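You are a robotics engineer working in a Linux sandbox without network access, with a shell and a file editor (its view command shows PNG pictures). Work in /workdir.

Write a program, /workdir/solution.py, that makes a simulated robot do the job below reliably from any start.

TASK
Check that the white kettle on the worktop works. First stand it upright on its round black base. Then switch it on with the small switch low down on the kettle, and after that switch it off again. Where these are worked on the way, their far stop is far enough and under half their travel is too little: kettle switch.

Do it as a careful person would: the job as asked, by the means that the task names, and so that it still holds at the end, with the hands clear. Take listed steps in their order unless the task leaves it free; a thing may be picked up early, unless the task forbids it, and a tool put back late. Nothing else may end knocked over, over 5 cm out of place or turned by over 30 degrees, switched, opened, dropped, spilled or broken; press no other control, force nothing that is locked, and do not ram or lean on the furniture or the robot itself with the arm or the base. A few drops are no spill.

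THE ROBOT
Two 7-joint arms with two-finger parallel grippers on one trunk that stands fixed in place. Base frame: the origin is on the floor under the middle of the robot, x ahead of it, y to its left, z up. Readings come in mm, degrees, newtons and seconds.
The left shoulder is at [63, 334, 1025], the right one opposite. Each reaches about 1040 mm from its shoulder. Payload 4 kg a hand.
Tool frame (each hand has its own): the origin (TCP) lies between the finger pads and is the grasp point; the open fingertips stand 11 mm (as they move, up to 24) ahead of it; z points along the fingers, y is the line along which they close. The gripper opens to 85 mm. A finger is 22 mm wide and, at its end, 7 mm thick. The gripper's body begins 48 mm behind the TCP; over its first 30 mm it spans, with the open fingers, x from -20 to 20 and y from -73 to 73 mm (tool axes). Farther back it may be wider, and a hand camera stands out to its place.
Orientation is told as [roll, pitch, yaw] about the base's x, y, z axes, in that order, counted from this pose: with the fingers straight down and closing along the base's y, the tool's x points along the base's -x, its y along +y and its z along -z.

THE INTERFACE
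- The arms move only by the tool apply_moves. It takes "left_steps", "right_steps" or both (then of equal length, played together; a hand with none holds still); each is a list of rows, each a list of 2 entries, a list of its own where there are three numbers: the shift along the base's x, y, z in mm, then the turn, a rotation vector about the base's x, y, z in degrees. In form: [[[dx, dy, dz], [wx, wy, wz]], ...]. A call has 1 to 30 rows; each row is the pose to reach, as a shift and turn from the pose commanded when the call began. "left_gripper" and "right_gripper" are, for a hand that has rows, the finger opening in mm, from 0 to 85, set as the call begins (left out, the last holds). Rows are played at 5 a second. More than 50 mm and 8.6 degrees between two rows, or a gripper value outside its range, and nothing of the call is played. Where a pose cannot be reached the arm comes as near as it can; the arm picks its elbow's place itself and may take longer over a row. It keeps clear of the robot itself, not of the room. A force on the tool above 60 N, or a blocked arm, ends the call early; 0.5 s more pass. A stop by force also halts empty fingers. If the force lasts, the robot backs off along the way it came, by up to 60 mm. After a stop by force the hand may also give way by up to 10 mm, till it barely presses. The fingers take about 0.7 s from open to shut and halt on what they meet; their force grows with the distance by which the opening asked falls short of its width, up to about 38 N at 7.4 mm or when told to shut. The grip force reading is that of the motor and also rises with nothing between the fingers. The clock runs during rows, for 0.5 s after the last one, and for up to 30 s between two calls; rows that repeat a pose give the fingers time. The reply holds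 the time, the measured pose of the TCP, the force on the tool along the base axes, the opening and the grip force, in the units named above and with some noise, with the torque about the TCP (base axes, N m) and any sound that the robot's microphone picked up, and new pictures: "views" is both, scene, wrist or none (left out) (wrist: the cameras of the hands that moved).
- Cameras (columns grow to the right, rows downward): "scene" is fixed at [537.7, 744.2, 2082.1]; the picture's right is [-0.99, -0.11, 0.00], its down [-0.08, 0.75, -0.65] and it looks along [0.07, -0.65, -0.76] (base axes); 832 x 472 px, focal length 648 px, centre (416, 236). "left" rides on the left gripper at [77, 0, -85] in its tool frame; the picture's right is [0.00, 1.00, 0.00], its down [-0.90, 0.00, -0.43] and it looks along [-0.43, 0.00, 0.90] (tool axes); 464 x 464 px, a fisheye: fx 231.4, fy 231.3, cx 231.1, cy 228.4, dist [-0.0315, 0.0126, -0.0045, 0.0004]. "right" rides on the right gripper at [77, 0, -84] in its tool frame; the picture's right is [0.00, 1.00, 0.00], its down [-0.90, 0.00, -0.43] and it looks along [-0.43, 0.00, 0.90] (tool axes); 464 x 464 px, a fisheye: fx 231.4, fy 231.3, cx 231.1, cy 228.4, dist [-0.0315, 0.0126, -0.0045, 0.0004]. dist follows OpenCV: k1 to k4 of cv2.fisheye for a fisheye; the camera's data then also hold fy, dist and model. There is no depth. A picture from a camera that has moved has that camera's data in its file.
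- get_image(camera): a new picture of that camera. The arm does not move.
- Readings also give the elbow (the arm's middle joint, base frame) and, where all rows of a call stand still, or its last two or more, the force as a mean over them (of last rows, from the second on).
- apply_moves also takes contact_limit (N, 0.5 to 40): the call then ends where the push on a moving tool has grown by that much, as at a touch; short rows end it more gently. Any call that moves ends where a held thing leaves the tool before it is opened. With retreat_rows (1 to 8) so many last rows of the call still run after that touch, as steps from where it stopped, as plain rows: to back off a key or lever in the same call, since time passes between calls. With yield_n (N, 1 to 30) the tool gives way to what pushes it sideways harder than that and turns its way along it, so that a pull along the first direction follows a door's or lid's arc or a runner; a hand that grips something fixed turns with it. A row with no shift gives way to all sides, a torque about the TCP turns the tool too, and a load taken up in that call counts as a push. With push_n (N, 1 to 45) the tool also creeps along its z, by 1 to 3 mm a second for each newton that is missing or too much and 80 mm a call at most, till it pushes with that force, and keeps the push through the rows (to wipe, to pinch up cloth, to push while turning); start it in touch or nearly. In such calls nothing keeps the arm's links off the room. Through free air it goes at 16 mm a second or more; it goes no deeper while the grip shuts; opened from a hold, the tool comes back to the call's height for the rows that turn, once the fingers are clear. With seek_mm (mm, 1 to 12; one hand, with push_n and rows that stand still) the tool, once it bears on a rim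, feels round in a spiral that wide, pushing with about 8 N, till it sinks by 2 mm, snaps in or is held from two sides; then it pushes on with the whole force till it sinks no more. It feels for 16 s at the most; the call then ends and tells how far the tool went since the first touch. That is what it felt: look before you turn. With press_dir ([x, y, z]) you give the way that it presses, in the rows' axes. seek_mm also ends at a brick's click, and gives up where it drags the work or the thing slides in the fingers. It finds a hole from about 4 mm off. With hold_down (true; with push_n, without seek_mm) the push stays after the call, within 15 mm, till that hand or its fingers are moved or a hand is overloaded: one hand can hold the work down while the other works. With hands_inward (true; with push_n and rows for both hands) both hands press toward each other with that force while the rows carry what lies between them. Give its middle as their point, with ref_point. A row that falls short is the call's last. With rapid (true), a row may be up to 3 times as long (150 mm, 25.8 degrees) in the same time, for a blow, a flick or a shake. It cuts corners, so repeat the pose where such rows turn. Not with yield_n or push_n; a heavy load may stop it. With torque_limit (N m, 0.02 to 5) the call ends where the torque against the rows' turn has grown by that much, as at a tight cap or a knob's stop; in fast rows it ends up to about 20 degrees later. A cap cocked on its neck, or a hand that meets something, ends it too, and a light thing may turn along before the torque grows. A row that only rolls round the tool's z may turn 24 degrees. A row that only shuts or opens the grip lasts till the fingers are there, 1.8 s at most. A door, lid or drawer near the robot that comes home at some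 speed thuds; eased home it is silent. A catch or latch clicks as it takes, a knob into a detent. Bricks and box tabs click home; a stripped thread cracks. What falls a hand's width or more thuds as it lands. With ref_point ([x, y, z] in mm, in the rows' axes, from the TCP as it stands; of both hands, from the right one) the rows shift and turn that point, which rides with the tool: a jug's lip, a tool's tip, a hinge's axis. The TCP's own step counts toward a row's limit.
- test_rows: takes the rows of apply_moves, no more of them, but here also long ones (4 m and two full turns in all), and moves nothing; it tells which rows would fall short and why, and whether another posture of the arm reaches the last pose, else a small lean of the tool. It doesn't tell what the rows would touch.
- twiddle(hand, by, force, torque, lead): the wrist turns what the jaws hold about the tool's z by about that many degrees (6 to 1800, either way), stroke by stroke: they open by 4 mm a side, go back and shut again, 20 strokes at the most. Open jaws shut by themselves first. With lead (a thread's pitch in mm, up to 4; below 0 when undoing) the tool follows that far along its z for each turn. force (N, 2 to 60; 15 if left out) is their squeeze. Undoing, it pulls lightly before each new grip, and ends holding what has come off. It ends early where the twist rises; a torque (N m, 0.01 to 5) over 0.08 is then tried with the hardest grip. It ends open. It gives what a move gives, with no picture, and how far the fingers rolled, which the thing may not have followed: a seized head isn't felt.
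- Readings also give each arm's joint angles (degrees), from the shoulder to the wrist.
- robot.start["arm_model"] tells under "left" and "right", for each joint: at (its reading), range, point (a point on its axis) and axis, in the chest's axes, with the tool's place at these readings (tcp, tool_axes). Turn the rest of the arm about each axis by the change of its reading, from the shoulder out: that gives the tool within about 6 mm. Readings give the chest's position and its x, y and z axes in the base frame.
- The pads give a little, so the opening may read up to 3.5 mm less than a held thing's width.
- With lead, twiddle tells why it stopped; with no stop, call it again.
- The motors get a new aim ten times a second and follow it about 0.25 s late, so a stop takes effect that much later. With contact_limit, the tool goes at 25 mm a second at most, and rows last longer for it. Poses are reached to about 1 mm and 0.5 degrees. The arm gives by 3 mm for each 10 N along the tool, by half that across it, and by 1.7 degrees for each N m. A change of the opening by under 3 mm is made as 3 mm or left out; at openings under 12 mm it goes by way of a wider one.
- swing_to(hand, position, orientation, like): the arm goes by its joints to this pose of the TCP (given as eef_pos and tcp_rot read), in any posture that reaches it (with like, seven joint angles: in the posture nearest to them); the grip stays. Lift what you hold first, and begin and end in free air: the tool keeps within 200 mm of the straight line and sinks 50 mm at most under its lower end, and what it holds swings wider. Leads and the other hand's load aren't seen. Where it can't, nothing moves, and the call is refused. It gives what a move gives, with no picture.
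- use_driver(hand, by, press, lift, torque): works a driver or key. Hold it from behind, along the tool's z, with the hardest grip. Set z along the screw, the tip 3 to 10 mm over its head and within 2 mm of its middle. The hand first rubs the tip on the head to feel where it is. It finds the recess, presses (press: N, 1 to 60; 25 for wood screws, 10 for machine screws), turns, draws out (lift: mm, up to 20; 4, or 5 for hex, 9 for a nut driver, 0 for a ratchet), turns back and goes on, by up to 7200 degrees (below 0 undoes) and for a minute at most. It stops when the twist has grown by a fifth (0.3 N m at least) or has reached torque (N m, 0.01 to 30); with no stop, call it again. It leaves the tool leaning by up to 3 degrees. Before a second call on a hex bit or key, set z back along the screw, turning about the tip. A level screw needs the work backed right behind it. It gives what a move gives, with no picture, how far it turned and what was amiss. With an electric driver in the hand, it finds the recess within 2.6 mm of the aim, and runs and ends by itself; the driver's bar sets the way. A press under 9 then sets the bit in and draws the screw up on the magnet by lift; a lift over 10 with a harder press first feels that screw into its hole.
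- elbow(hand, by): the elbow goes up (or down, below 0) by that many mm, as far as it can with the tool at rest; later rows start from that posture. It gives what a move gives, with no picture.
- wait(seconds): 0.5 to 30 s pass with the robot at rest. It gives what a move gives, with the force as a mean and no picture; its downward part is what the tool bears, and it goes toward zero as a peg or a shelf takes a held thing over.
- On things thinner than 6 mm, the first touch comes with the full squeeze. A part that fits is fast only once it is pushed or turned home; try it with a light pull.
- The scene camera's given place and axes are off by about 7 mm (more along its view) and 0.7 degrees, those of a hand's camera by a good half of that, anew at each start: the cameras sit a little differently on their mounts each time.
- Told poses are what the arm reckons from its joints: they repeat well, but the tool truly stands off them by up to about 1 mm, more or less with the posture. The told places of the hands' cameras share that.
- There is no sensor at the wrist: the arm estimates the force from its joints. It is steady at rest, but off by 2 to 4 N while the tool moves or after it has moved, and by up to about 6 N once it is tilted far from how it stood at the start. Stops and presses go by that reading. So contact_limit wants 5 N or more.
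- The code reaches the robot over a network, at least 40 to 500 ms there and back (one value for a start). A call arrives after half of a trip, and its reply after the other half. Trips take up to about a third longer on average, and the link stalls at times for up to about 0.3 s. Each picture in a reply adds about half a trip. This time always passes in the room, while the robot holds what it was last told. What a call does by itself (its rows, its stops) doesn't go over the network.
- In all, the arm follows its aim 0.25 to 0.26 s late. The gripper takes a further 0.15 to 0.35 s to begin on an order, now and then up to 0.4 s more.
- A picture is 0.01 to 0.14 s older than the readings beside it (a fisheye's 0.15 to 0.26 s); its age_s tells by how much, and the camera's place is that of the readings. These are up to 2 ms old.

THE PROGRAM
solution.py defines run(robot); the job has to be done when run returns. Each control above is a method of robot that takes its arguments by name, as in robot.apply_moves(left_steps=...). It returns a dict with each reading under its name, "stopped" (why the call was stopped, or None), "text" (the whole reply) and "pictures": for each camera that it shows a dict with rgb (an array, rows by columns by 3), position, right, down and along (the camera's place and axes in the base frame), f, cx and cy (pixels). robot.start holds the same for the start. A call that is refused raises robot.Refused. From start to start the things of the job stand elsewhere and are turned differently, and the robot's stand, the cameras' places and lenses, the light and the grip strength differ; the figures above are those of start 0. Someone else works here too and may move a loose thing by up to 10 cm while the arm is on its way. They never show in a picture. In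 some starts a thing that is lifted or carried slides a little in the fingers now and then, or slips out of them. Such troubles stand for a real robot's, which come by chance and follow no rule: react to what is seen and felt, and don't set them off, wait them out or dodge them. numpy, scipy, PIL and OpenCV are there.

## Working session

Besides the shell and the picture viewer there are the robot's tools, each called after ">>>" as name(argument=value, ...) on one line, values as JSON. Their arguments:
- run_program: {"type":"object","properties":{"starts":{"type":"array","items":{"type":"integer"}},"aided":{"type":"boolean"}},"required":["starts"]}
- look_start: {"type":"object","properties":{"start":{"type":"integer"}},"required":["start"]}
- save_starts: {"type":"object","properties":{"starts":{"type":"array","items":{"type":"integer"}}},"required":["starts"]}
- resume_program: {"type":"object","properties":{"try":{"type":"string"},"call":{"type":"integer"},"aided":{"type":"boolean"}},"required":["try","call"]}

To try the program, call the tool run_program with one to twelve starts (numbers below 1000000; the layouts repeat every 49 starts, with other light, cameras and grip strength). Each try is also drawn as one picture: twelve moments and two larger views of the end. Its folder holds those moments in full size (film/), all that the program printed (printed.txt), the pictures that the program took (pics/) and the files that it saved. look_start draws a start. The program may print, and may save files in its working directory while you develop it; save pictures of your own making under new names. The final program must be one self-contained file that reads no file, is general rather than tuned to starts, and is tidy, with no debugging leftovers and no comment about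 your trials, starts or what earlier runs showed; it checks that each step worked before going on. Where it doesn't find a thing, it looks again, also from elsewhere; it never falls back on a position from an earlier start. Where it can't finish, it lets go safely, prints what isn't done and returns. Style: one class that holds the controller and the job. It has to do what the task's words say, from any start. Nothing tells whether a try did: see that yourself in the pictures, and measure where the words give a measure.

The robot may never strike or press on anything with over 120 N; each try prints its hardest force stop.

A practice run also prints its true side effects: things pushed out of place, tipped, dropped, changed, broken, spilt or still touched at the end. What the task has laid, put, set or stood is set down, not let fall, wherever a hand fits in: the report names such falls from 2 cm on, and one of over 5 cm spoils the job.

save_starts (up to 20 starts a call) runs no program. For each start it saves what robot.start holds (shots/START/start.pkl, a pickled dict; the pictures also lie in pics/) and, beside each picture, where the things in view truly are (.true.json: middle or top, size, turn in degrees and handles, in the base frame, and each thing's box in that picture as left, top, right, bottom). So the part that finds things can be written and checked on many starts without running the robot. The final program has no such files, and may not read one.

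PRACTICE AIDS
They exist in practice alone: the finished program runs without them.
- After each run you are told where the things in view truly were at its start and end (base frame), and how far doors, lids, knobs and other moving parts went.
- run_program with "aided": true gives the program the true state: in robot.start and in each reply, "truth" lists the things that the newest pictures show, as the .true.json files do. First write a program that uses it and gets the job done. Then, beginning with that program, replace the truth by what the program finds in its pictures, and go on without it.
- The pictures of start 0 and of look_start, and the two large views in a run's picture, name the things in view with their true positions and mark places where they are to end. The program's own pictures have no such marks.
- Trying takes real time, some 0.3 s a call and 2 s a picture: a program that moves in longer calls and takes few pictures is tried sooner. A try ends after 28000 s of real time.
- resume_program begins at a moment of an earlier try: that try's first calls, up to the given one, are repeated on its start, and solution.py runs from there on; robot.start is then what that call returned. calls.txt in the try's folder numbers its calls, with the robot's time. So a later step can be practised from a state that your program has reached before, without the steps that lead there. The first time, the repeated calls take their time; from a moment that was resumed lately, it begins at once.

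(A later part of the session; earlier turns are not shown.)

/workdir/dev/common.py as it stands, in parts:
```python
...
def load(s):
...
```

```bash
cd /workdir && for r in 007_start36 008_start36 005_start9; do echo == $r; cut -c1-230 runs/$r/printed.txt | head -50; done; cat dev/exp5.py | head -40; cat dev/lib.py | sed -n 1,67p | cut -c1-220
```

```text
== 007_start36
 at [593.6, -88.9, 1088.1] [-3.5, 87.9, 153.3] F [-1.6, -1.1, -5.2] M [-0.25, -0.47, 0.22] gap 50.4 0.0  | K [643.0, -110.0, 1008.0] 157.0 tilt 0 910.0 SW -0.0
grip [593.5, -89.1, 1088.1] [-3.2, 87.9, 153.6] F [-1.8, -1.3, -4.9] M [-0.08, -0.64, 0.36] gap 24.0 39.5  | K [643.0, -110.0, 1008.0] 157.0 tilt 0 910.0 SW 0.0
lift [593.2, -89.3, 1137.6] [-1.8, 87.7, 155.3] F [-2.9, -0.2, -20.2] M [0.04, -0.1, 0.14] gap 24.0 40.1  | K [639.0, -108.0, 1055.0] 157.0 tilt 3 952.0 SW 0.0
carry [863.5, -148.5, 1134.4] [100.4, 89.1, -56.7] F [-0.9, -0.1, -18.9] M [-0.1, 0.11, -0.16] gap 24.0 39.7  | K [912.0, -128.0, 1053.0] -157.0 tilt 1 951.0 SW 0.0
 t 39.8 right [863.5, -148.5, 1134.4] [100.4, 89.1, -56.7] F [-0.9, -0.1, -18.9] M [-0.1, 0.11, -0.16] gap 24.0 39.7 q [-28.1, 69.1, -78.4, 86.7, 173.6, 33.1, -107.1] stop None
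     ['taken']
[939.0, -115.0, 1153.0]
[ 941. -114.  927.] [ 940.53565046 -115.88733502 1053.        ]
down [863.9, -145.2, 1119.8] [-61.8, 90.0, 141.1] F [0.0, -0.5, -19.2] M [-0.01, 0.02, 0.01] gap 24.0 39.6  | K [911.0, -123.0, 1039.0] -157.0 tilt 1 939.0 SW 0.0
   K [911.0, -123.0, 1039.0] -157.0 1 [939.0, 1139.0] SW 0.0 lid -0.0 B [941.0, -114.0, 927.0]
down [863.8, -145.0, 1115.8] [178.9, 89.4, 21.9] F [-1.5, -0.6, -18.4] M [-0.01, 0.17, -0.08] gap 24.0 40.0  | K [912.0, -122.0, 1035.0] -157.0 tilt 1 935.0 SW 0.0
   K [912.0, -122.0, 1035.0] -157.0 1 [935.0, 1134.0] SW 0.0 lid -0.0 B [941.0, -114.0, 927.0]
down [863.3, -145.4, 1110.7] [179.2, 89.4, 22.2] F [-0.4, -0.5, -17.7] M [0.02, 0.28, -0.09] gap 24.0 39.5  | K [911.0, -123.0, 1029.0] -157.0 tilt 1 930.0 SW 0.0
   K [911.0, -123.0, 1029.0] -157.0 1 [930.0, 1129.0] SW 0.0 lid -0.0 B [941.0, -114.0, 927.0]
down [863.5, -145.0, 1106.6] [177.4, 89.1, 20.4] F [-2.5, -1.3, -16.9] M [0.1, 0.0, -0.11] gap 24.0 39.7  | K [912.0, -122.0, 1026.0] -157.0 tilt 1 926.0 SW 0.0
   K [912.0, -122.0, 1026.0] -157.0 1 [926.0, 1126.0] SW 0.0 lid -0.0 B [941.0, -114.0, 927.0]
down [862.9, -144.4, 1104.3] [-179.2, 88.3, 23.8] F [-1.7, -0.8, -14.6] M [0.28, -0.22, 0.0] gap 24.0 39.8  | K [912.0, -121.0, 1024.0] -157.0 tilt 0 926.0 SW 0.0
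   K [912.0, -121.0, 1024.0] -157.0 0 [926.0, 1123.0] SW 0.0 lid -0.0 B [941.0, -114.0, 927.0]
open [862.8, -145.4, 1101.6] [-175.9, 88.7, 27.1] F [-0.6, -0.8, -5.0] M [0.41, -0.67, 0.02] gap 49.6 0.1  | K [911.0, -122.0, 1024.0] -157.0 tilt 0 926.0 SW 0.0
   K [911.0, -122.0, 1024.0] -157.0 0 [926.0, 1122.0] SW 0.0 lid -0.0 B [941.0, -114.0, 927.0]
off [771.2, -184.7, 1103.4] [-174.6, 88.8, 28.4] F [-1.0, 0.5, -5.5] M [0.53, -0.86, -0.17] gap 49.6 0.1  | K [911.0, -122.0, 1024.0] -157.0 tilt 0 926.0 SW 0.0
   K [911.0, -122.0, 1024.0] -157.0 0 [926.0, 1122.0] SW 0.0 lid -0.0 B [941.0, -114.0, 927.0]
[ 939.53565046 -109.88733502  926.        ] -157.0 {'name': 'kettle switch', 'centre': [851.0, -42.0, 948.0], 'handles': [[847.0, -39.0, 952.0]], 'moves': 'turns', 'axis': [-0.61, -0.8, 0.0], 'pivot': [882.0, -66.0, 948.0], 'now':
 t 61.5 left [791.5, 2.8, 1001.6] [0.0, 55.2, 142.9] F [1.1, 3.7, -3.3] M [-0.42, -0.27, -0.82] gap 50.4 0.1 q [14.6, 42.8, -6.3, 77.3, -60.1, 13.9, 73.4] stop None
     ['taken']
at [843.4, -38.2, 955.7] [0.0, 55.2, 142.7] F [0.0, 4.2, -1.8] M [-0.3, -0.14, -0.61] gap 50.4 0.1  | K [911.0, -122.0, 1024.0] -157.0 tilt 0 926.0 SW 0.0
grip [843.8, -37.4, 956.2] [-0.1, 55.3, 142.9] F [0.8, 5.4, -1.7] M [-0.28, 0.06, -0.7] gap 26.0 39.5  | K [911.0, -122.0, 1024.0] -157.0 tilt 0 926.0 SW 0.0
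sw -2 [843.7, -37.5, 956.0] [-0.1, 55.4, 142.9] F [0.3, 5.0, 0.6] M [-0.32, 0.0, -0.6] gap 26.0 39.9  | K [911.0, -122.0, 1024.0] -157.0 tilt 0 926.0 SW 0.2
sw -4 [843.8, -37.4, 956.1] [-0.1, 55.3, 142.8] F [-1.2, 5.9, 2.2] M [-0.3, -0.16, -0.52] gap 26.0 39.4  | K [911.0, -122.0, 1024.0] -157.0 tilt 0 926.0 SW 0.1
sw -6 [843.9, -37.5, 956.0] [-0.1, 55.5, 142.8] F [-0.9, 5.6, 3.4] M [-0.44, -0.05, -0.47] gap 26.0 39.6  | K [911.0, -123.0, 1024.0] -157.0 tilt 0 926.0 SW 0.3
sw -8 [844.1, -37.6, 955.8] [-0.1, 55.6, 142.8] F [-1.5, 6.5, 4.9] M [-0.59, 0.0, -0.64] gap 26.0 39.9  | K [911.0, -123.0, 1024.0] -157.0 tilt 0 926.0 SW 0.5
sw -10 [844.1, -37.7, 955.8] [-0.2, 55.7, 142.7] F [-2.4, 6.8, 6.8] M [-0.6, 0.01, -0.9] gap 26.0 39.5  | K [911.0, -123.0, 1024.0] -157.0 tilt 0 926.0 SW 0.6
sw -12 [844.2, -37.9, 955.6] [-0.2, 55.9, 142.7] F [-0.8, 6.0, 7.7] M [-0.45, -0.12, -0.37] gap 26.0 39.2  | K [911.0, -123.0, 1024.0] -157.0 tilt 0 926.0 SW 0.8
sw -14 [844.3, -37.9, 955.4] [-0.3, 56.2, 142.7] F [-0.9, 6.3, 9.4] M [-0.66, -0.11, -0.96] gap 26.0 39.9  | K [912.0, -123.0, 1024.0] -157.0 tilt 0 926.0 SW 1.1
sw -16 [844.5, -38.1, 955.3] [-0.3, 56.3, 142.6] F [-2.3, 6.0, 10.4] M [-0.34, -0.39, -0.59] gap 26.0 39.8  | K [912.0, -123.0, 1024.0] -157.0 tilt 0 926.0 SW 1.3
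sw -14 [844.6, -38.1, 955.3] [-0.3, 56.2, 142.6] F [-1.0, 5.5, 9.3] M [-0.47, -0.23, -0.38] gap 26.0 40.0  | K [912.0, -123.0, 1024.0] -157.0 tilt 0 926.0 SW 1.3
sw -12 [844.7, -38.2, 955.5] [-0.2, 56.0, 142.7] F [-0.8, 6.0, 8.3] M [-0.53, -0.11, -1.05] gap 26.0 39.8  | K [912.0, -123.0, 1024.0] -157.0 tilt 0 926.0 SW 1.2
sw -10 [844.7, -38.3, 955.6] [-0.2, 55.8, 142.8] F [-0.3, 5.0, 7.0] M [-0.31, -0.23, -1.1] gap 26.0 39.8  | K [912.0, -123.0, 1024.0] -157.0 tilt 0 926.0 SW 1.0
sw -8 [844.6, -38.3, 955.8] [-0.1, 55.6, 142.8] F [0.7, 4.6, 5.5] M [-0.22, -0.21, -1.03] gap 26.0 39.6  | K [912.0, -123.0, 1024.0] -157.0 tilt 0 926.0 SW 0.8
sw -6 [844.5, -38.5, 955.7] [-0.1, 55.4, 142.9] F [2.0, 3.9, 3.5] M [-0.29, -0.13, -0.39] gap 26.0 39.9  | K [912.0, -123.0, 1024.0] -157.0 tilt 0 926.0 SW 0.6
sw -4 [844.3, -38.5, 955.8] [-0.1, 55.3, 142.9] F [2.9, 3.7, 2.1] M [-0.49, 0.03, -0.74] gap 26.0 39.3  | K [911.0, -123.0, 1024.0] -157.0 tilt 0 926.0 SW 0.4
sw -2 [844.2, -38.5, 955.9] [-0.1, 55.1, 142.9] F [3.5, 3.2, 0.7] M [-0.25, -0.13, -0.72] gap 26.0 39.5  | K [911.0, -123.0, 1024.0] -157.0 tilt 0 926.0 SW 0.3
sw 0 [844.1, -38.4, 956.1] [-0.1, 55.0, 142.9] F [2.2, 2.8, -0.8] M [-0.22, -0.19, -0.51] gap 26.0 40.0  | K [911.0, -123.0, 1024.0] -157.0 tilt 0 926.0 SW 0.1
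sw 2 [844.1, -38.1, 956.2] [-0.1, 54.8, 142.8] F [0.1, 3.8, -4.8] M [-0.15, -0.03, -0.7] gap 26.0 39.5  | K [911.0, -123.0, 1024.0] -157.0 tilt 0 926.0 SW -0.0
sw 4 [844.2, -38.0, 957.7] [-0.2, 54.3, 142.7] F [1.4, 3.8, -9.8] M [-0.02, -0.17, -0.63] gap 26.0 39.9  | K [911.0, -123.0, 1024.0] -157.0 tilt 0 926.0 SW -0.0
sw 6 [843.9, -37.5, 959.1] [-0.4, 54.2, 142.5] F [1.3, 2.9, -11.5] M [-0.05, 0.06, -0.76] gap 26.0 40.3  | K [911.0, -123.0, 1025.0] -157.0 tilt 1 926.0 SW 0.1
end [791.3, 2.4, 1001.9] [0.1, 54.9, 143.0] F [2.0, 3.3, -3.6] M [-0.3, -0.18, -0.68] gap 50.0 0.0  | K [911.0, -123.0, 1024.0] -157.0 tilt 0 926.0 SW 0.0
== 008_start36
[ 939.53565046 -109.88733502  926.        ] -157.0 {'name': 'kettle switch', 'centre': [851.0, -42.0, 948.0], 'handles': [[847.0, -39.0, 952.0]], 'moves': 'turns', 'axis': [-0.61, -0.8, 0.0], 'pivot': [882.0, -66.0, 948.0], 'now':
 t 64.0 left [840.4, -36.7, 991.8] [-0.2, 50.0, 142.9] F [2.1, 4.3, -2.3] M [-0.39, 0.08, -1.0] gap 0.0 32.4 q [27.0, 52.2, 15.4, 55.8, -48.6, 30.8, 47.4] stop None
     ['taken']
sw 2 [840.8, -36.4, 978.3] [-0.2, 50.0, 142.9] F [1.4, 3.6, -2.1] M [-0.3, -0.11, -0.74] gap 0.0 32.0  | K [911.0, -122.0, 1024.0] -157.0 tilt 0 926.0 SW 0.0
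sw -1 [840.7, -36.8, 975.0] [-0.2, 50.0, 142.9] F [2.2, 2.9, -1.4] M [-0.17, -0.01, -0.68] gap 0.0 30.5  | K [911.0, -122.0, 1024.0] -157.0 tilt 0 926.0 SW 0.0
sw -4 [840.8, -37.0, 974.7] [-0.2, 50.2, 142.9] F [2.9, 2.3, 1.4] M [-0.16, 0.13, -0.62] gap 0.0 30.1  | K [911.0, -122.0, 1024.0] -157.0 tilt 0 926.0 SW 0.3
sw -7 [840.8, -36.9, 974.3] [-0.2, 50.4, 142.9] F [1.6, 3.3, 3.7] M [-0.17, 0.11, -0.62] gap 0.0 29.5  | K [911.0, -122.0, 1024.0] -157.0 tilt 0 926.0 SW 0.6
   >> heard: click
sw -10 [841.3, -36.1, 968.2] [-0.2, 49.9, 142.9] F [1.5, 3.1, -2.6] M [-0.27, -0.12, -0.84] gap 0.0 32.1  | K [911.0, -122.0, 1024.0] -157.0 tilt 0 926.0 SW 14.0
sw -13 [841.1, -36.5, 965.3] [-0.2, 50.0, 142.9] F [0.2, 3.7, 1.1] M [-0.29, -0.07, -0.76] gap 0.0 29.6  | K [911.0, -122.0, 1024.0] -157.0 tilt 0 926.0 SW 14.0
sw -16 [841.1, -36.4, 965.2] [-0.3, 50.2, 142.8] F [-1.2, 4.4, 3.8] M [-0.28, -0.05, -0.76] gap 0.0 29.9  | K [911.0, -122.0, 1024.0] -157.0 tilt 0 926.0 SW 14.0
sw -19 [841.0, -36.4, 965.1] [-0.3, 50.4, 142.8] F [-2.3, 5.2, 6.1] M [-0.28, -0.05, -0.78] gap 0.0 30.2  | K [911.0, -122.0, 1024.0] -157.0 tilt 0 926.0 SW 14.0
sw -22 [841.0, -36.4, 965.0] [-0.3, 50.5, 142.8] F [-3.0, 5.7, 8.3] M [-0.29, -0.06, -0.78] gap 0.0 30.5  | K [911.0, -122.0, 1024.0] -157.0 tilt 0 926.0 SW 14.0
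sw -25 [841.0, -36.3, 965.0] [-0.3, 50.7, 142.8] F [-4.0, 6.0, 10.6] M [-0.32, -0.08, -0.77] gap 0.0 29.9  | K [911.0, -122.0, 1024.0] -157.0 tilt 0 926.0 SW 14.0
sw -28 [841.1, -36.3, 964.9] [-0.4, 50.9, 142.6] F [-5.1, 6.3, 12.9] M [-0.33, -0.08, -0.81] gap 0.0 30.2  | K [911.0, -122.0, 1024.0] -157.0 tilt 0 926.0 SW 14.0
sw -31 [841.6, -36.2, 964.8] [-0.5, 51.1, 142.6] F [-5.7, 6.1, 14.9] M [-0.28, -0.11, -0.73] gap 0.0 30.1  | K [911.0, -122.0, 1024.0] -158.0 tilt 0 926.0 SW 14.0
sw -34 [841.3, -36.2, 964.5] [-0.6, 51.4, 142.6] F [-5.4, 6.5, 17.1] M [-0.28, -0.13, -0.73] gap 0.0 29.8  | K [911.0, -122.0, 1024.0] -158.0 tilt 0 926.0 SW 14.0
up [840.5, -36.3, 990.9] [-0.2, 49.8, 142.9] F [1.2, 3.3, -2.5] M [-0.18, -0.1, -0.62] gap 0.0 32.1  | K [911.0, -122.0, 1024.0] -158.0 tilt 0 926.0 SW 14.0
 t 89.1 left [809.2, -12.5, 974.6] [0.0, 54.9, 143.2] F [2.0, 2.7, -3.4] M [-0.32, -0.11, -0.68] gap 50.4 0.1 q [14.9, 47.5, -8.2, 73.2, -55.3, 11.9, 69.3] stop None
     ['taken']
at [842.5, -36.7, 948.0] [0.0, 54.9, 143.2] F [0.5, 3.3, -3.5] M [-0.39, -0.16, -0.68] gap 50.4 0.0  | K [911.0, -122.0, 1024.0] -158.0 tilt 0 926.0 SW 14.0
grip [842.2, -36.5, 946.8] [0.0, 54.8, 143.2] F [1.1, 4.6, -3.7] M [-0.43, -0.22, -0.84] gap 26.0 40.2  | K [911.0, -123.0, 1024.0] -157.0 tilt 0 926.0 SW 14.0
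sw 2 [842.2, -37.0, 947.7] [0.3, 52.8, 143.5] F [1.8, 3.7, -5.7] M [-0.4, -0.19, -0.7] gap 26.0 39.8  | K [911.0, -123.0, 1024.0] -157.0 tilt 0 926.0 SW 13.3
sw 4 [842.0, -37.2, 949.4] [0.2, 51.1, 143.5] F [2.2, 3.1, -7.1] M [-0.27, 0.06, -0.67] gap 26.0 40.3  | K [911.0, -123.0, 1024.0] -157.0 tilt 0 926.0 SW 11.9
sw 6 [842.1, -36.8, 951.1] [0.2, 49.0, 143.4] F [2.7, 4.0, -6.5] M [-0.68, 0.23, -0.52] gap 26.0 39.6  | K [911.0, -123.0, 1024.0] -157.0 tilt 0 926.0 SW 9.8
sw 8 [842.1, -37.1, 953.0] [0.2, 46.7, 143.5] F [1.6, 3.6, -5.6] M [-0.22, -0.08, -0.96] gap 26.0 39.4  | K [911.0, -123.0, 1024.0] -157.0 tilt 0 926.0 SW 7.6
sw 10 [841.9, -37.0, 954.9] [0.2, 44.6, 143.5] F [2.5, 3.2, -4.7] M [-0.31, 0.22, -0.76] gap 26.0 39.5  | K [911.0, -123.0, 1024.0] -157.0 tilt 0 926.0 SW 5.4
sw 12 [842.5, -36.8, 956.8] [0.1, 42.4, 143.3] F [0.9, 5.4, -4.3] M [-0.3, 0.22, -0.53] gap 26.0 40.0  | K [911.0, -123.0, 1024.0] -157.0 tilt 0 926.0 SW 2.8
   >> heard: click
sw 14 [842.0, -37.3, 958.9] [0.0, 40.5, 143.4] F [1.2, 5.0, -4.3] M [-0.12, 0.2, -0.5] gap 26.0 39.8  | K [911.0, -123.0, 1024.0] -157.0 tilt 0 926.0 SW 0.5
sw 16 [842.3, -37.3, 959.1] [0.0, 40.4, 143.3] F [0.2, 3.3, -6.6] M [-0.05, 0.22, -0.62] gap 26.0 39.8  | K [911.0, -123.0, 1024.0] -157.0 tilt 0 926.0 SW 0.2
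sw 18 [842.6, -37.8, 959.7] [0.0, 40.2, 143.3] F [0.9, 3.6, -10.4] M [0.13, 0.22, -0.62] gap 26.0 40.2  | K [911.0, -124.0, 1024.0] -157.0 tilt 0 926.0 SW -0.0
sw 20 [843.0, -37.9, 960.5] [0.0, 40.4, 143.2] F [3.1, 2.1, -10.4] M [0.06, 0.28, -0.49] gap 26.0 40.0  | K [912.0, -125.0, 1025.0] -157.0 tilt 1 926.0 SW -0.0
sw 22 [842.9, -38.3, 964.8] [-0.3, 40.0, 143.1] F [2.2, 1.9, -10.6] M [-0.11, 0.05, -0.46] gap 26.0 39.9  | K [912.0, -124.0, 1025.0] -157.0 tilt 1 926.0 SW -0.0
end [788.9, 2.1, 992.5] [0.0, 41.0, 143.3] F [3.7, 2.7, -1.9] M [-0.21, 0.24, -0.74] gap 50.0 0.1  | K [911.0, -124.0, 1024.0] -157.0 tilt 0 926.0 SW 0.0
== 005_start9
solution.py:73: UserWarning: Gimbal lock detected. Setting third angle to zero since it is not possible to uniquely determine all angles.
  if first: b.swing('right',g-R[:,2]*110+Z*30,R); first=False
T2 at [567.6, -29.4, 1090.3] [33.8, 90.0, -149.2] F [1.7, 0.4, -2.9] M [0.09, -0.36, 0.07] gap 85.1 0.0  | K [622.0, -32.0, 1008.0] 177.0 tilt 0 910.0 SW -0.0
grip [566.8, -28.2, 1090.6] [21.5, 90.0, -161.3] F [1.5, 3.0, -1.4] M [0.12, -0.13, 0.11] gap 24.0 43.2  | K [622.0, -33.0, 1008.0] 177.0 tilt 0 910.0 SW 0.0
lift [567.6, -29.2, 1095.9] [19.5, 89.3, -163.6] F [1.9, -2.2, -11.9] M [-0.03, 0.07, 0.31] gap 24.0 43.0  | K [620.0, -34.0, 1012.0] 177.0 tilt 2 910.0 SW 0.0
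lift [567.4, -28.7, 1105.6] [7.1, 88.3, -175.9] F [3.0, 0.7, -15.1] M [0.11, 0.69, 0.1] gap 24.0 42.9  | K [614.0, -33.0, 1019.0] 177.0 tilt 6 911.0 SW -0.0
lift [566.7, -28.2, 1129.7] [59.7, 89.9, -123.2] F [2.5, 0.0, -15.5] M [0.2, 0.67, 0.23] gap 24.0 43.2  | K [617.0, -34.0, 1045.0] 177.0 tilt 4 939.0 SW 0.0
lift [567.5, -29.1, 1159.7] [67.7, 89.7, -115.3] F [3.0, -0.5, -15.1] M [0.1, 0.55, 0.25] gap 24.0 43.2  | K [617.0, -33.0, 1075.0] 177.0 tilt 4 969.0 SW 0.0
down [566.5, -28.9, 1094.4] [178.4, 87.8, -4.6] F [-0.5, -1.0, -3.9] M [-0.03, -0.64, 0.35] gap 24.0 42.5  | K [619.0, -33.0, 1011.0] 177.0 tilt 2 910.0 SW 0.0
off [467.0, -24.2, 1090.3] [171.6, 86.8, -11.3] F [3.1, -1.1, -2.1] M [-0.08, -0.48, 0.31] gap 85.1 0.1  | K [619.0, -34.0, 1008.0] 177.0 tilt 0 910.0 SW 0.0
T4 at [547.0, -30.8, 1075.8] [0.3, 48.1, 177.7] F [2.0, -0.3, -1.3] M [0.13, 0.1, 0.07] gap 85.1 0.1  | K [619.0, -34.0, 1008.0] 177.0 tilt 0 910.0 SW 0.0
grip [546.7, -30.6, 1075.7] [0.3, 48.1, 177.8] F [1.3, 0.8, -1.2] M [0.27, -0.1, -0.02] gap 23.7 42.4  | K [619.0, -35.0, 1008.0] 178.0 tilt 0 910.0 SW 0.0
lift [548.0, -30.5, 1081.3] [0.5, 47.8, 177.8] F [1.7, -0.6, -9.7] M [0.13, 0.23, 0.06] gap 23.0 42.7  | K [618.0, -35.0, 1011.0] 177.0 tilt 2 910.0 SW 0.0
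lift [547.6, -30.5, 1093.5] [0.3, 47.8, 177.7] F [4.2, -0.1, -8.2] M [0.03, 0.65, 0.02] gap 23.0 42.7  | K [612.0, -34.0, 1018.0] 177.0 tilt 6 909.0 SW 0.0
lift [546.7, -30.7, 1115.9] [0.4, 47.6, 177.8] F [1.6, 0.2, -9.6] M [-0.01, 0.37, 0.03] gap 23.0 42.4  | K [598.0, -34.0, 1031.0] 177.0 tilt 14 909.0 SW -0.0
lift [547.4, -29.6, 1144.6] [0.2, 47.9, 177.7] F [2.1, 0.7, -14.4] M [0.08, 0.34, -0.08] gap 23.0 42.6  | K [567.0, -32.0, 1049.0] 177.0 tilt 32 908.0 SW -0.0
down [546.4, -30.5, 1079.2] [0.2, 48.8, 177.3] F [2.3, 0.8, -4.9] M [-0.22, -0.04, -0.03] gap 23.7 42.5  | K [617.0, -36.0, 1010.0] 177.0 tilt 1 910.0 SW 0.0
off [476.3, -26.5, 1146.4] [0.1, 48.1, 177.3] F [1.3, -0.3, 0.8] M [-0.01, 0.25, 0.07] gap 84.8 0.0  | K [615.0, -36.0, 1008.0] 177.0 tilt 0 910.0 SW 0.0
T3 at [525.3, -31.2, 1056.4] [-0.1, 13.0, 177.4] F [1.3, -0.2, 0.9] M [0.0, 0.19, 0.17] gap 84.8 0.2  | K [615.0, -36.0, 1008.0] 177.0 tilt 0 910.0 SW 0.0
grip [525.2, -31.0, 1056.1] [0.0, 13.0, 177.5] F [1.0, -0.4, 0.2] M [0.02, -0.03, 0.15] gap 23.0 42.6  | K [615.0, -36.0, 1008.0] 177.0 tilt 0 910.0 SW 0.0
lift [525.3, -31.7, 1060.6] [0.0, 11.9, 177.4] F [2.3, -0.5, -9.7] M [-0.03, 0.85, 0.11] gap 23.0 42.3  | K [614.0, -37.0, 1010.0] 177.0 tilt 1 910.0 SW 0.0
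lift [525.5, -31.0, 1072.3] [-0.1, 11.7, 177.4] F [2.5, 0.1, -10.5] M [-0.02, 0.93, 0.08] gap 23.0 42.7  | K [610.0, -36.0, 1017.0] 177.0 tilt 5 909.0 SW 0.0
lift [525.4, -31.0, 1092.3] [-0.1, 11.8, 177.4] F [2.5, 0.1, -11.0] M [0.01, 0.82, 0.11] gap 23.0 42.6  | K [603.0, -36.0, 1027.0] 177.0 tilt 11 909.0 SW 0.0
lift [525.8, -31.2, 1122.7] [-0.1, 12.4, 177.4] F [2.8, 0.2, -9.5] M [-0.04, 0.5, 0.01] gap 23.0 42.7  | K [585.0, -35.0, 1042.0] 177.0 tilt 24 908.0 SW -0.0
down [525.0, -31.1, 1056.9] [0.1, 13.8, 177.5] F [-1.9, 1.9, 4.4] M [-0.37, -0.59, 0.02] gap 23.0 42.9  | K [614.0, -36.0, 1008.0] 177.0 tilt 0 910.0 SW 0.0
off [507.7, -30.0, 1154.9] [0.0, 13.0, 177.5] F [2.7, 0.3, -1.2] M [0.04, 0.35, -0.07] gap 85.1 0.1  | K [614.0, -36.0, 1008.0] 177.0 tilt 0 910.0 SW 0.0
T1 at [557.6, -33.0, 1089.8] [0.1, 13.0, 177.4] F [1.4, 0.4, 1.4] M [0.04, 0.28, 0.05] gap 85.1 0.0  | K [614.0, -36.0, 1008.0] 177.0 tilt 0 910.0 SW 0.0
grip [557.4, -32.7, 1090.5] [0.0, 13.0, 177.4] F [1.9, 0.5, 5.0] M [-0.03, 0.62, 0.13] gap 23.7 43.3  | K [614.0, -36.0, 1008.0] 177.0 tilt 0 910.0 SW 0.0
lift [557.7, -33.0, 1094.1] [0.2, 12.5, 177.4] F [2.8, 1.9, -9.7] M [-0.23, 0.65, -0.07] gap 23.7 43.0  | K [612.0, -36.0, 1010.0] 177.0 tilt 1 910.0 SW 0.0
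lift [557.4, -32.9, 1106.5] [0.1, 12.4, 177.5] F [3.1, 0.5, -9.0] M [0.02, 0.84, 0.08] gap 23.7 42.6  | K [605.0, -36.0, 1018.0] 177.0 tilt 6 909.0 SW -0.0
lift [556.7, -33.1, 1129.3] [-0.1, 12.6, 177.4] F [0.7, 1.6, -12.8] M [-0.19, 0.44, 0.16] gap 23.7 43.0  | K [588.0, -35.0, 1033.0] 177.0 tilt 16 909.0 SW -0.0
lift [556.8, -32.6, 1159.5] [0.2, 12.9, 177.4] F [2.4, 0.5, -13.5] M [0.08, 0.74, 0.04] gap 23.7 42.8  | K [583.0, -35.0, 1061.0] 177.0 tilt 19 932.0 SW -0.0
down [556.4, -32.6, 1094.1] [0.2, 14.5, 177.4] F [0.4, 0.8, -4.0] M [-0.03, -0.13, -0.01] gap 23.7 43.3  | K [612.0, -36.0, 1008.0] 177.0 tilt 0 910.0 SW 0.0
off [539.6, -32.2, 1188.4] [-0.2, 13.2, 177.3] F [4.1, 0.7, -0.8] M [-0.03, 0.46, 0.06] gap 85.1 0.0  | K [611.0, -36.0, 1008.0] 177.0 tilt 0 910.0 SW 0.0
def grasp(K,yaw,r,al,be,roll,z=180):
    R=Rot.from_euler('z',yaw,degrees=True).as_matrix()@Rot.from_euler('x',be,degrees=True).as_matrix()@aim(180,al,roll)
    return K+hd(yaw)*r+Z*z,R
def post(h,p,R):
    c=[]
    for fl in (1,-1):
        for sw in range(-40,41,10):
            q=ik(h,p,R,sw,fl)[0]; c.append((np.sum((q/LIM)**8)+(sw/100)**2,q))
    return min(c,key=lambda x:x[0])[1]
def rows(b,h,poses):
    p0,Rc=b.cmd[h]
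    r=[[list(p-p0),list(Rot.from_matrix(R@Rc.T).as_rotvec(degrees=True))] for p,R in poses]
    o=b.upd(b.r.apply_moves(**{h+'_steps':r})); b.cmd[h]=poses[-1] if not o['stopped'] else b.pose(h)
def run(robot):
    b=B(robot)
    K,yaw=b.kettle()
    p,R=K+hd(130)*330+Z*280,aim(-50,40); b.swing('left',p,R,post('left',p,R)); b.pic('left')
    G=(92,100,0,180)
    g,R=grasp(K,yaw,*G)
    p=g-R[:,2]*90; b.swing('right',p,R,post('right',p,R)); b.rep('right'); b.pic('right')
    b.move('right',g,grip=50); b.br('right','at')
    b.move('right',grip=0,hold=4); b.pic('left'); b.br('right','grip')
    for k in range(3):
        rows(b,'right',[grasp(K,yaw-k*32-i*8,*G) for i in range(1,5)]); b.pic('left'); b.br('right','rot'); print(b.kettle(),b.last['right_joint angles'])
    g,R=b.cmd['right']; b.move('right',grip=50,hold=3); b.move('right',g-R[:,2]*110); b.pic('left')
    first=True
    for al,be in ((90,-90),(70,-90),(70,-65)):
        K,yaw=b.kettle()
        g,R=grasp(K,yaw,88,al,be,180)
        if R[0,2]<0: g,R=grasp(K,yaw,88,al,-be,180)
        p=g-R[:,2]*90
        if first: b.swing('right',p+Z*100-R[:,2]*30,R,post('right',p+Z*100-R[:,2]*30,R)); first=False
        b.move('right',p,R,grip=50); b.rep('right')
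        b.move('right',g,contact_limit=10); b.br('right','at %d %d'%(al,be))
        b.move('right',grip=0,hold=4); b.br('right','grip')
        b.move('right',g+Z*45,step=8,hold=3); b.pic('left'); b.br('right','lift')
        b.move('right',g,step=8,hold=1); b.move('right',grip=50,hold=3); b.move('right',p); b.pic('left'); b.br('right','off')
    b.save()
import numpy as np, pickle, cv2, warnings
warnings.filterwarnings('ignore')
from scipy.spatial.transform import Rotation as Rot
R0=np.diag([-1.,1,-1])
def rpy2R(r): return Rot.from_euler('xyz',r,degrees=True).as_matrix()@R0
def R2rpy(R): return Rot.from_matrix(R@R0.T).as_euler('xyz',degrees=True)
def unit(v): v=np.asarray(v,float); return v/np.linalg.norm(v)
def hd(a): a=np.radians(a); return np.array([np.cos(a),np.sin(a),0])
Z=np.array([0,0,1.])
def aim(az,pitch,roll=0):
    z=hd(az)*np.cos(np.radians(pitch))-Z*np.sin(np.radians(pitch))
    x=hd(az)*np.sin(np.radians(pitch))+Z*np.cos(np.radians(pitch))
    R=np.stack([x,np.cross(z,x),z],1)
    return R@Rot.from_euler('z',roll,degrees=True).as_matrix()
class B:
    def __init__(s,robot):
        s.r=robot; s.last=robot.start; s.truth={}; s.upd(robot.start); s.n=0
        s.cmd={h:s.pose(h) for h in('left','right')}
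        s.shots=[]
    def upd(s,o):
        s.last=o
        for l in o['text'].split('\n'):
            if 'sound' in l or 'heard' in l or 'click' in l: print('   >>',l)
        t=o.get('truth')
        if t:
            if isinstance(t,dict): t=t.get('things',t)
            for x in t:
                n=x['name']
                if n=='kettle base' and 'top' not in x: n='base body'
                s.truth[n]=x
        return o
    def pose(s,h): return np.array(s.last[h+'_eef_pos']),rpy2R(s.last[h+'_tcp_rot'])
    def rep(s,h,tag=''):
        o=s.last
        print(tag,'t',o['time'],h,o[h+'_eef_pos'],o[h+'_tcp_rot'],'F',o[h+'_wrist_force'],'M',o[h+'_moment'],'gap',o[h+'_finger_gap'],o[h+'_grasp_force'],'q',o[h+'_joint angles'],'stop',o['stopped'])
        extra=[l for l in o['text'].split('\n') if not l.startswith(('left_','right_','time','chest'))]
        if extra: print('    ',[e[:200] for e in extra])
    def move(s,h,p=None,R=None,grip=None,step=30,ang=6,hold=0,**kw):
        p0,Rc=s.cmd[h]
        p=p0 if p is None else np.array(p,float); R=Rc if R is None else R
        w=Rot.from_matrix(R@Rc.T).as_rotvec(degrees=True); d=p-p0
        n=int(max(1,np.ceil(np.linalg.norm(d)/step),np.ceil(np.linalg.norm(w)/ang)))
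        n=min(n,30-hold)
        rows=[[list(d*(i+1)/n),list(w*(i+1)/n)] for i in range(n)]
        rows+=[rows[-1]]*hold
        a={h+'_steps':rows}
        if grip is not None: a[h+'_gripper']=grip
        o=s.upd(s.r.apply_moves(**a,**kw))
        s.cmd[h]=(p,R) if not o['stopped'] else s.pose(h)
        return o
    def swing(s,h,p,R,like=None):
        kw={} if like is None else {'like':list(map(float,like))}
        o=s.upd(s.r.swing_to(hand=h,position=list(map(float,p)),orientation=list(map(float,R2rpy(R))),**kw))
        s.cmd[h]=(np.array(p,float),R) if not o['stopped'] else s.pose(h)
        return o
    def pic(s,c):
        o=s.r.get_image(camera=c); s.upd({**s.last,**o})
        s.shots.append((c,o['pictures'][c],dict(s.truth),{k:v for k,v in s.last.items() if k not in('pictures','truth')}))
        return o['pictures'][c]
    def save(s,f='shots.pkl'): pickle.dump(s.shots,open(f,'wb'))
    def kettle(s):
        k=s.truth['kettle']; return np.array(k['centre'])-31*hd(k['yaw'])-98*Z,k['yaw']
    def tr(s):
        k=s.truth['kettle']; print('   K',k['centre'],k['yaw'],k['tilt'],k['foot_top_z'],'SW',s.truth.get('kettle switch',{}).get('now'),'lid',s.truth.get('kettle lid',{}).get('now'),'B',s.truth.get('kettle base',{}).get
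    def br(s,h,tag=''):
        o=s.last; k=s.truth['kettle']
        print(tag,o[h+'_eef_pos'],o[h+'_tcp_rot'],'F',o[h+'_wrist_force'],'M',o[h+'_moment'],'gap',o[h+'_finger_gap'],o[h+'_grasp_force'],o['stopped'] or '','| K',k['centre'],k['yaw'],'tilt',k['tilt'],k['foot_top_z'][0],
```

```bash
cd /workdir && python3 - <<'E'
import pickle,numpy as np
d=pickle.load(open('shots/0/start.pkl','rb'))
print(d.keys())
for h in ('left','right'):
    m=d['arm_model'][h]
    print(h,[j['range'] for j in (m['joints'] if 'joints' in m else m)] if True else m)
print(d['text'][:300])
for s in range(0,49,6):
    d=pickle.load(open(f'shots/{s}/start.pkl','rb')); print(s,d['left_joint angles'],d['right_joint angles'])
E
cp src/see.py dev/see_shape.py; grep -n "heard\|STOP\|stop" runs/011_start42/printed.txt | head
```

```text
dict_keys(['stopped', 'text', 'time', 'left_eef_pos', 'left_tcp_rot', 'left_wrist_force', 'left_moment', 'left_finger_gap', 'left_grasp_force', 'left_joint angles', 'left_elbow', 'right_eef_pos', 'right_tcp_rot', 'right_wrist_force', 'right_moment', 'right_finger_gap', 'right_grasp_force', 'right_joint angles', 'right_elbow', 'chest position', 'chest axes', 'pictures', 'arm_model'])
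14:  >> heard: thudTraceback (most recent call last):
  File "<stdin>", line 6, in <module>
TypeError: string indices must be integers, not 'str'
```

```bash
cd /workdir && python3 - <<'E'
import pickle,numpy as np
d=pickle.load(open('shots/0/start.pkl','rb'))
print(str(d['arm_model']['left'])[:900])
for s in range(0,49,8):
    d=pickle.load(open(f'shots/{s}/start.pkl','rb')); print(s,d['left_joint angles'],d['right_joint angles'])
E
```

```text
{'at': [35.06, 11.63, -4.96, 71.2, 0.98, 97.19, 140.23], 'range': [[-175.0, 175.0], [-126.0, 126.0], [-175.0, 175.0], [2.0, 145.0], [-175.0, 175.0], [-117.0, 117.0], [-175.0, 175.0]], 'point': [[60.0, 330.0, -128.4], [63.1, 334.4, 0.0], [101.5, 315.2, 206.1], [132.1, 286.0, 412.2], [286.9, 148.8, 438.5], [367.6, 81.4, 451.8], [367.4, 81.2, 284.3]], 'axis': [[0.0, 0.0, -1.0], [0.5744, 0.8186, 0.0], [0.1651, -0.1158, 0.9795], [0.6416, 0.7669, -0.0174], [0.7623, -0.6349, 0.1255], [0.64, 0.7684, -0.0005], [-0.0001, -0.0005, -1.0]], 'slides': [False, False, False, False, False, False, False], 'tcp': [367.4, 81.1, 142.3], 'tool_axes': [[-1.0, 0.0005, 0.0001], [0.0005, 1.0, -0.0005], [-0.0001, -0.0005, -1.0]]}
0 [35.1, 11.6, -5.0, 71.2, 1.0, 97.2, 140.2] [-52.4, 16.4, -87.8, 75.1, 16.9, 103.7, 148.8]
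8 [35.9, 7.7, 0.2, 76.0, 0.0, 96.4, 144.3] [28.8, 0.0, 0.9, 73.2, 0.0, 106.8, 152.1]
16 [16.3, 4.2, -17.5, 80.2, 1.3, 95.9, 146.3] [33.9, 7.1, -1.5, 76.6, 0.2, 96.2, 144.6]
24 [41.3, -1.6, 14.4, 72.1, 0.5, 109.6, 153.2] [34.1, 7.3, -1.6, 76.4, 0.2, 96.3, 144.4]
32 [37.1, -0.3, 8.8, 76.6, 0.0, 103.7, 151.7] [36.5, 9.8, -1.2, 73.3, 0.2, 96.7, 142.3]
40 [36.9, 29.8, -3.4, 44.2, 1.8, 105.9, 140.6] [46.7, 17.6, 83.4, 77.4, -17.7, 99.9, -146.8]
48 [30.9, 3.5, -0.1, 70.9, -0.1, 105.6, 148.7] [-17.3, 4.8, 29.0, 79.7, -2.4, 96.0, -134.1]
```

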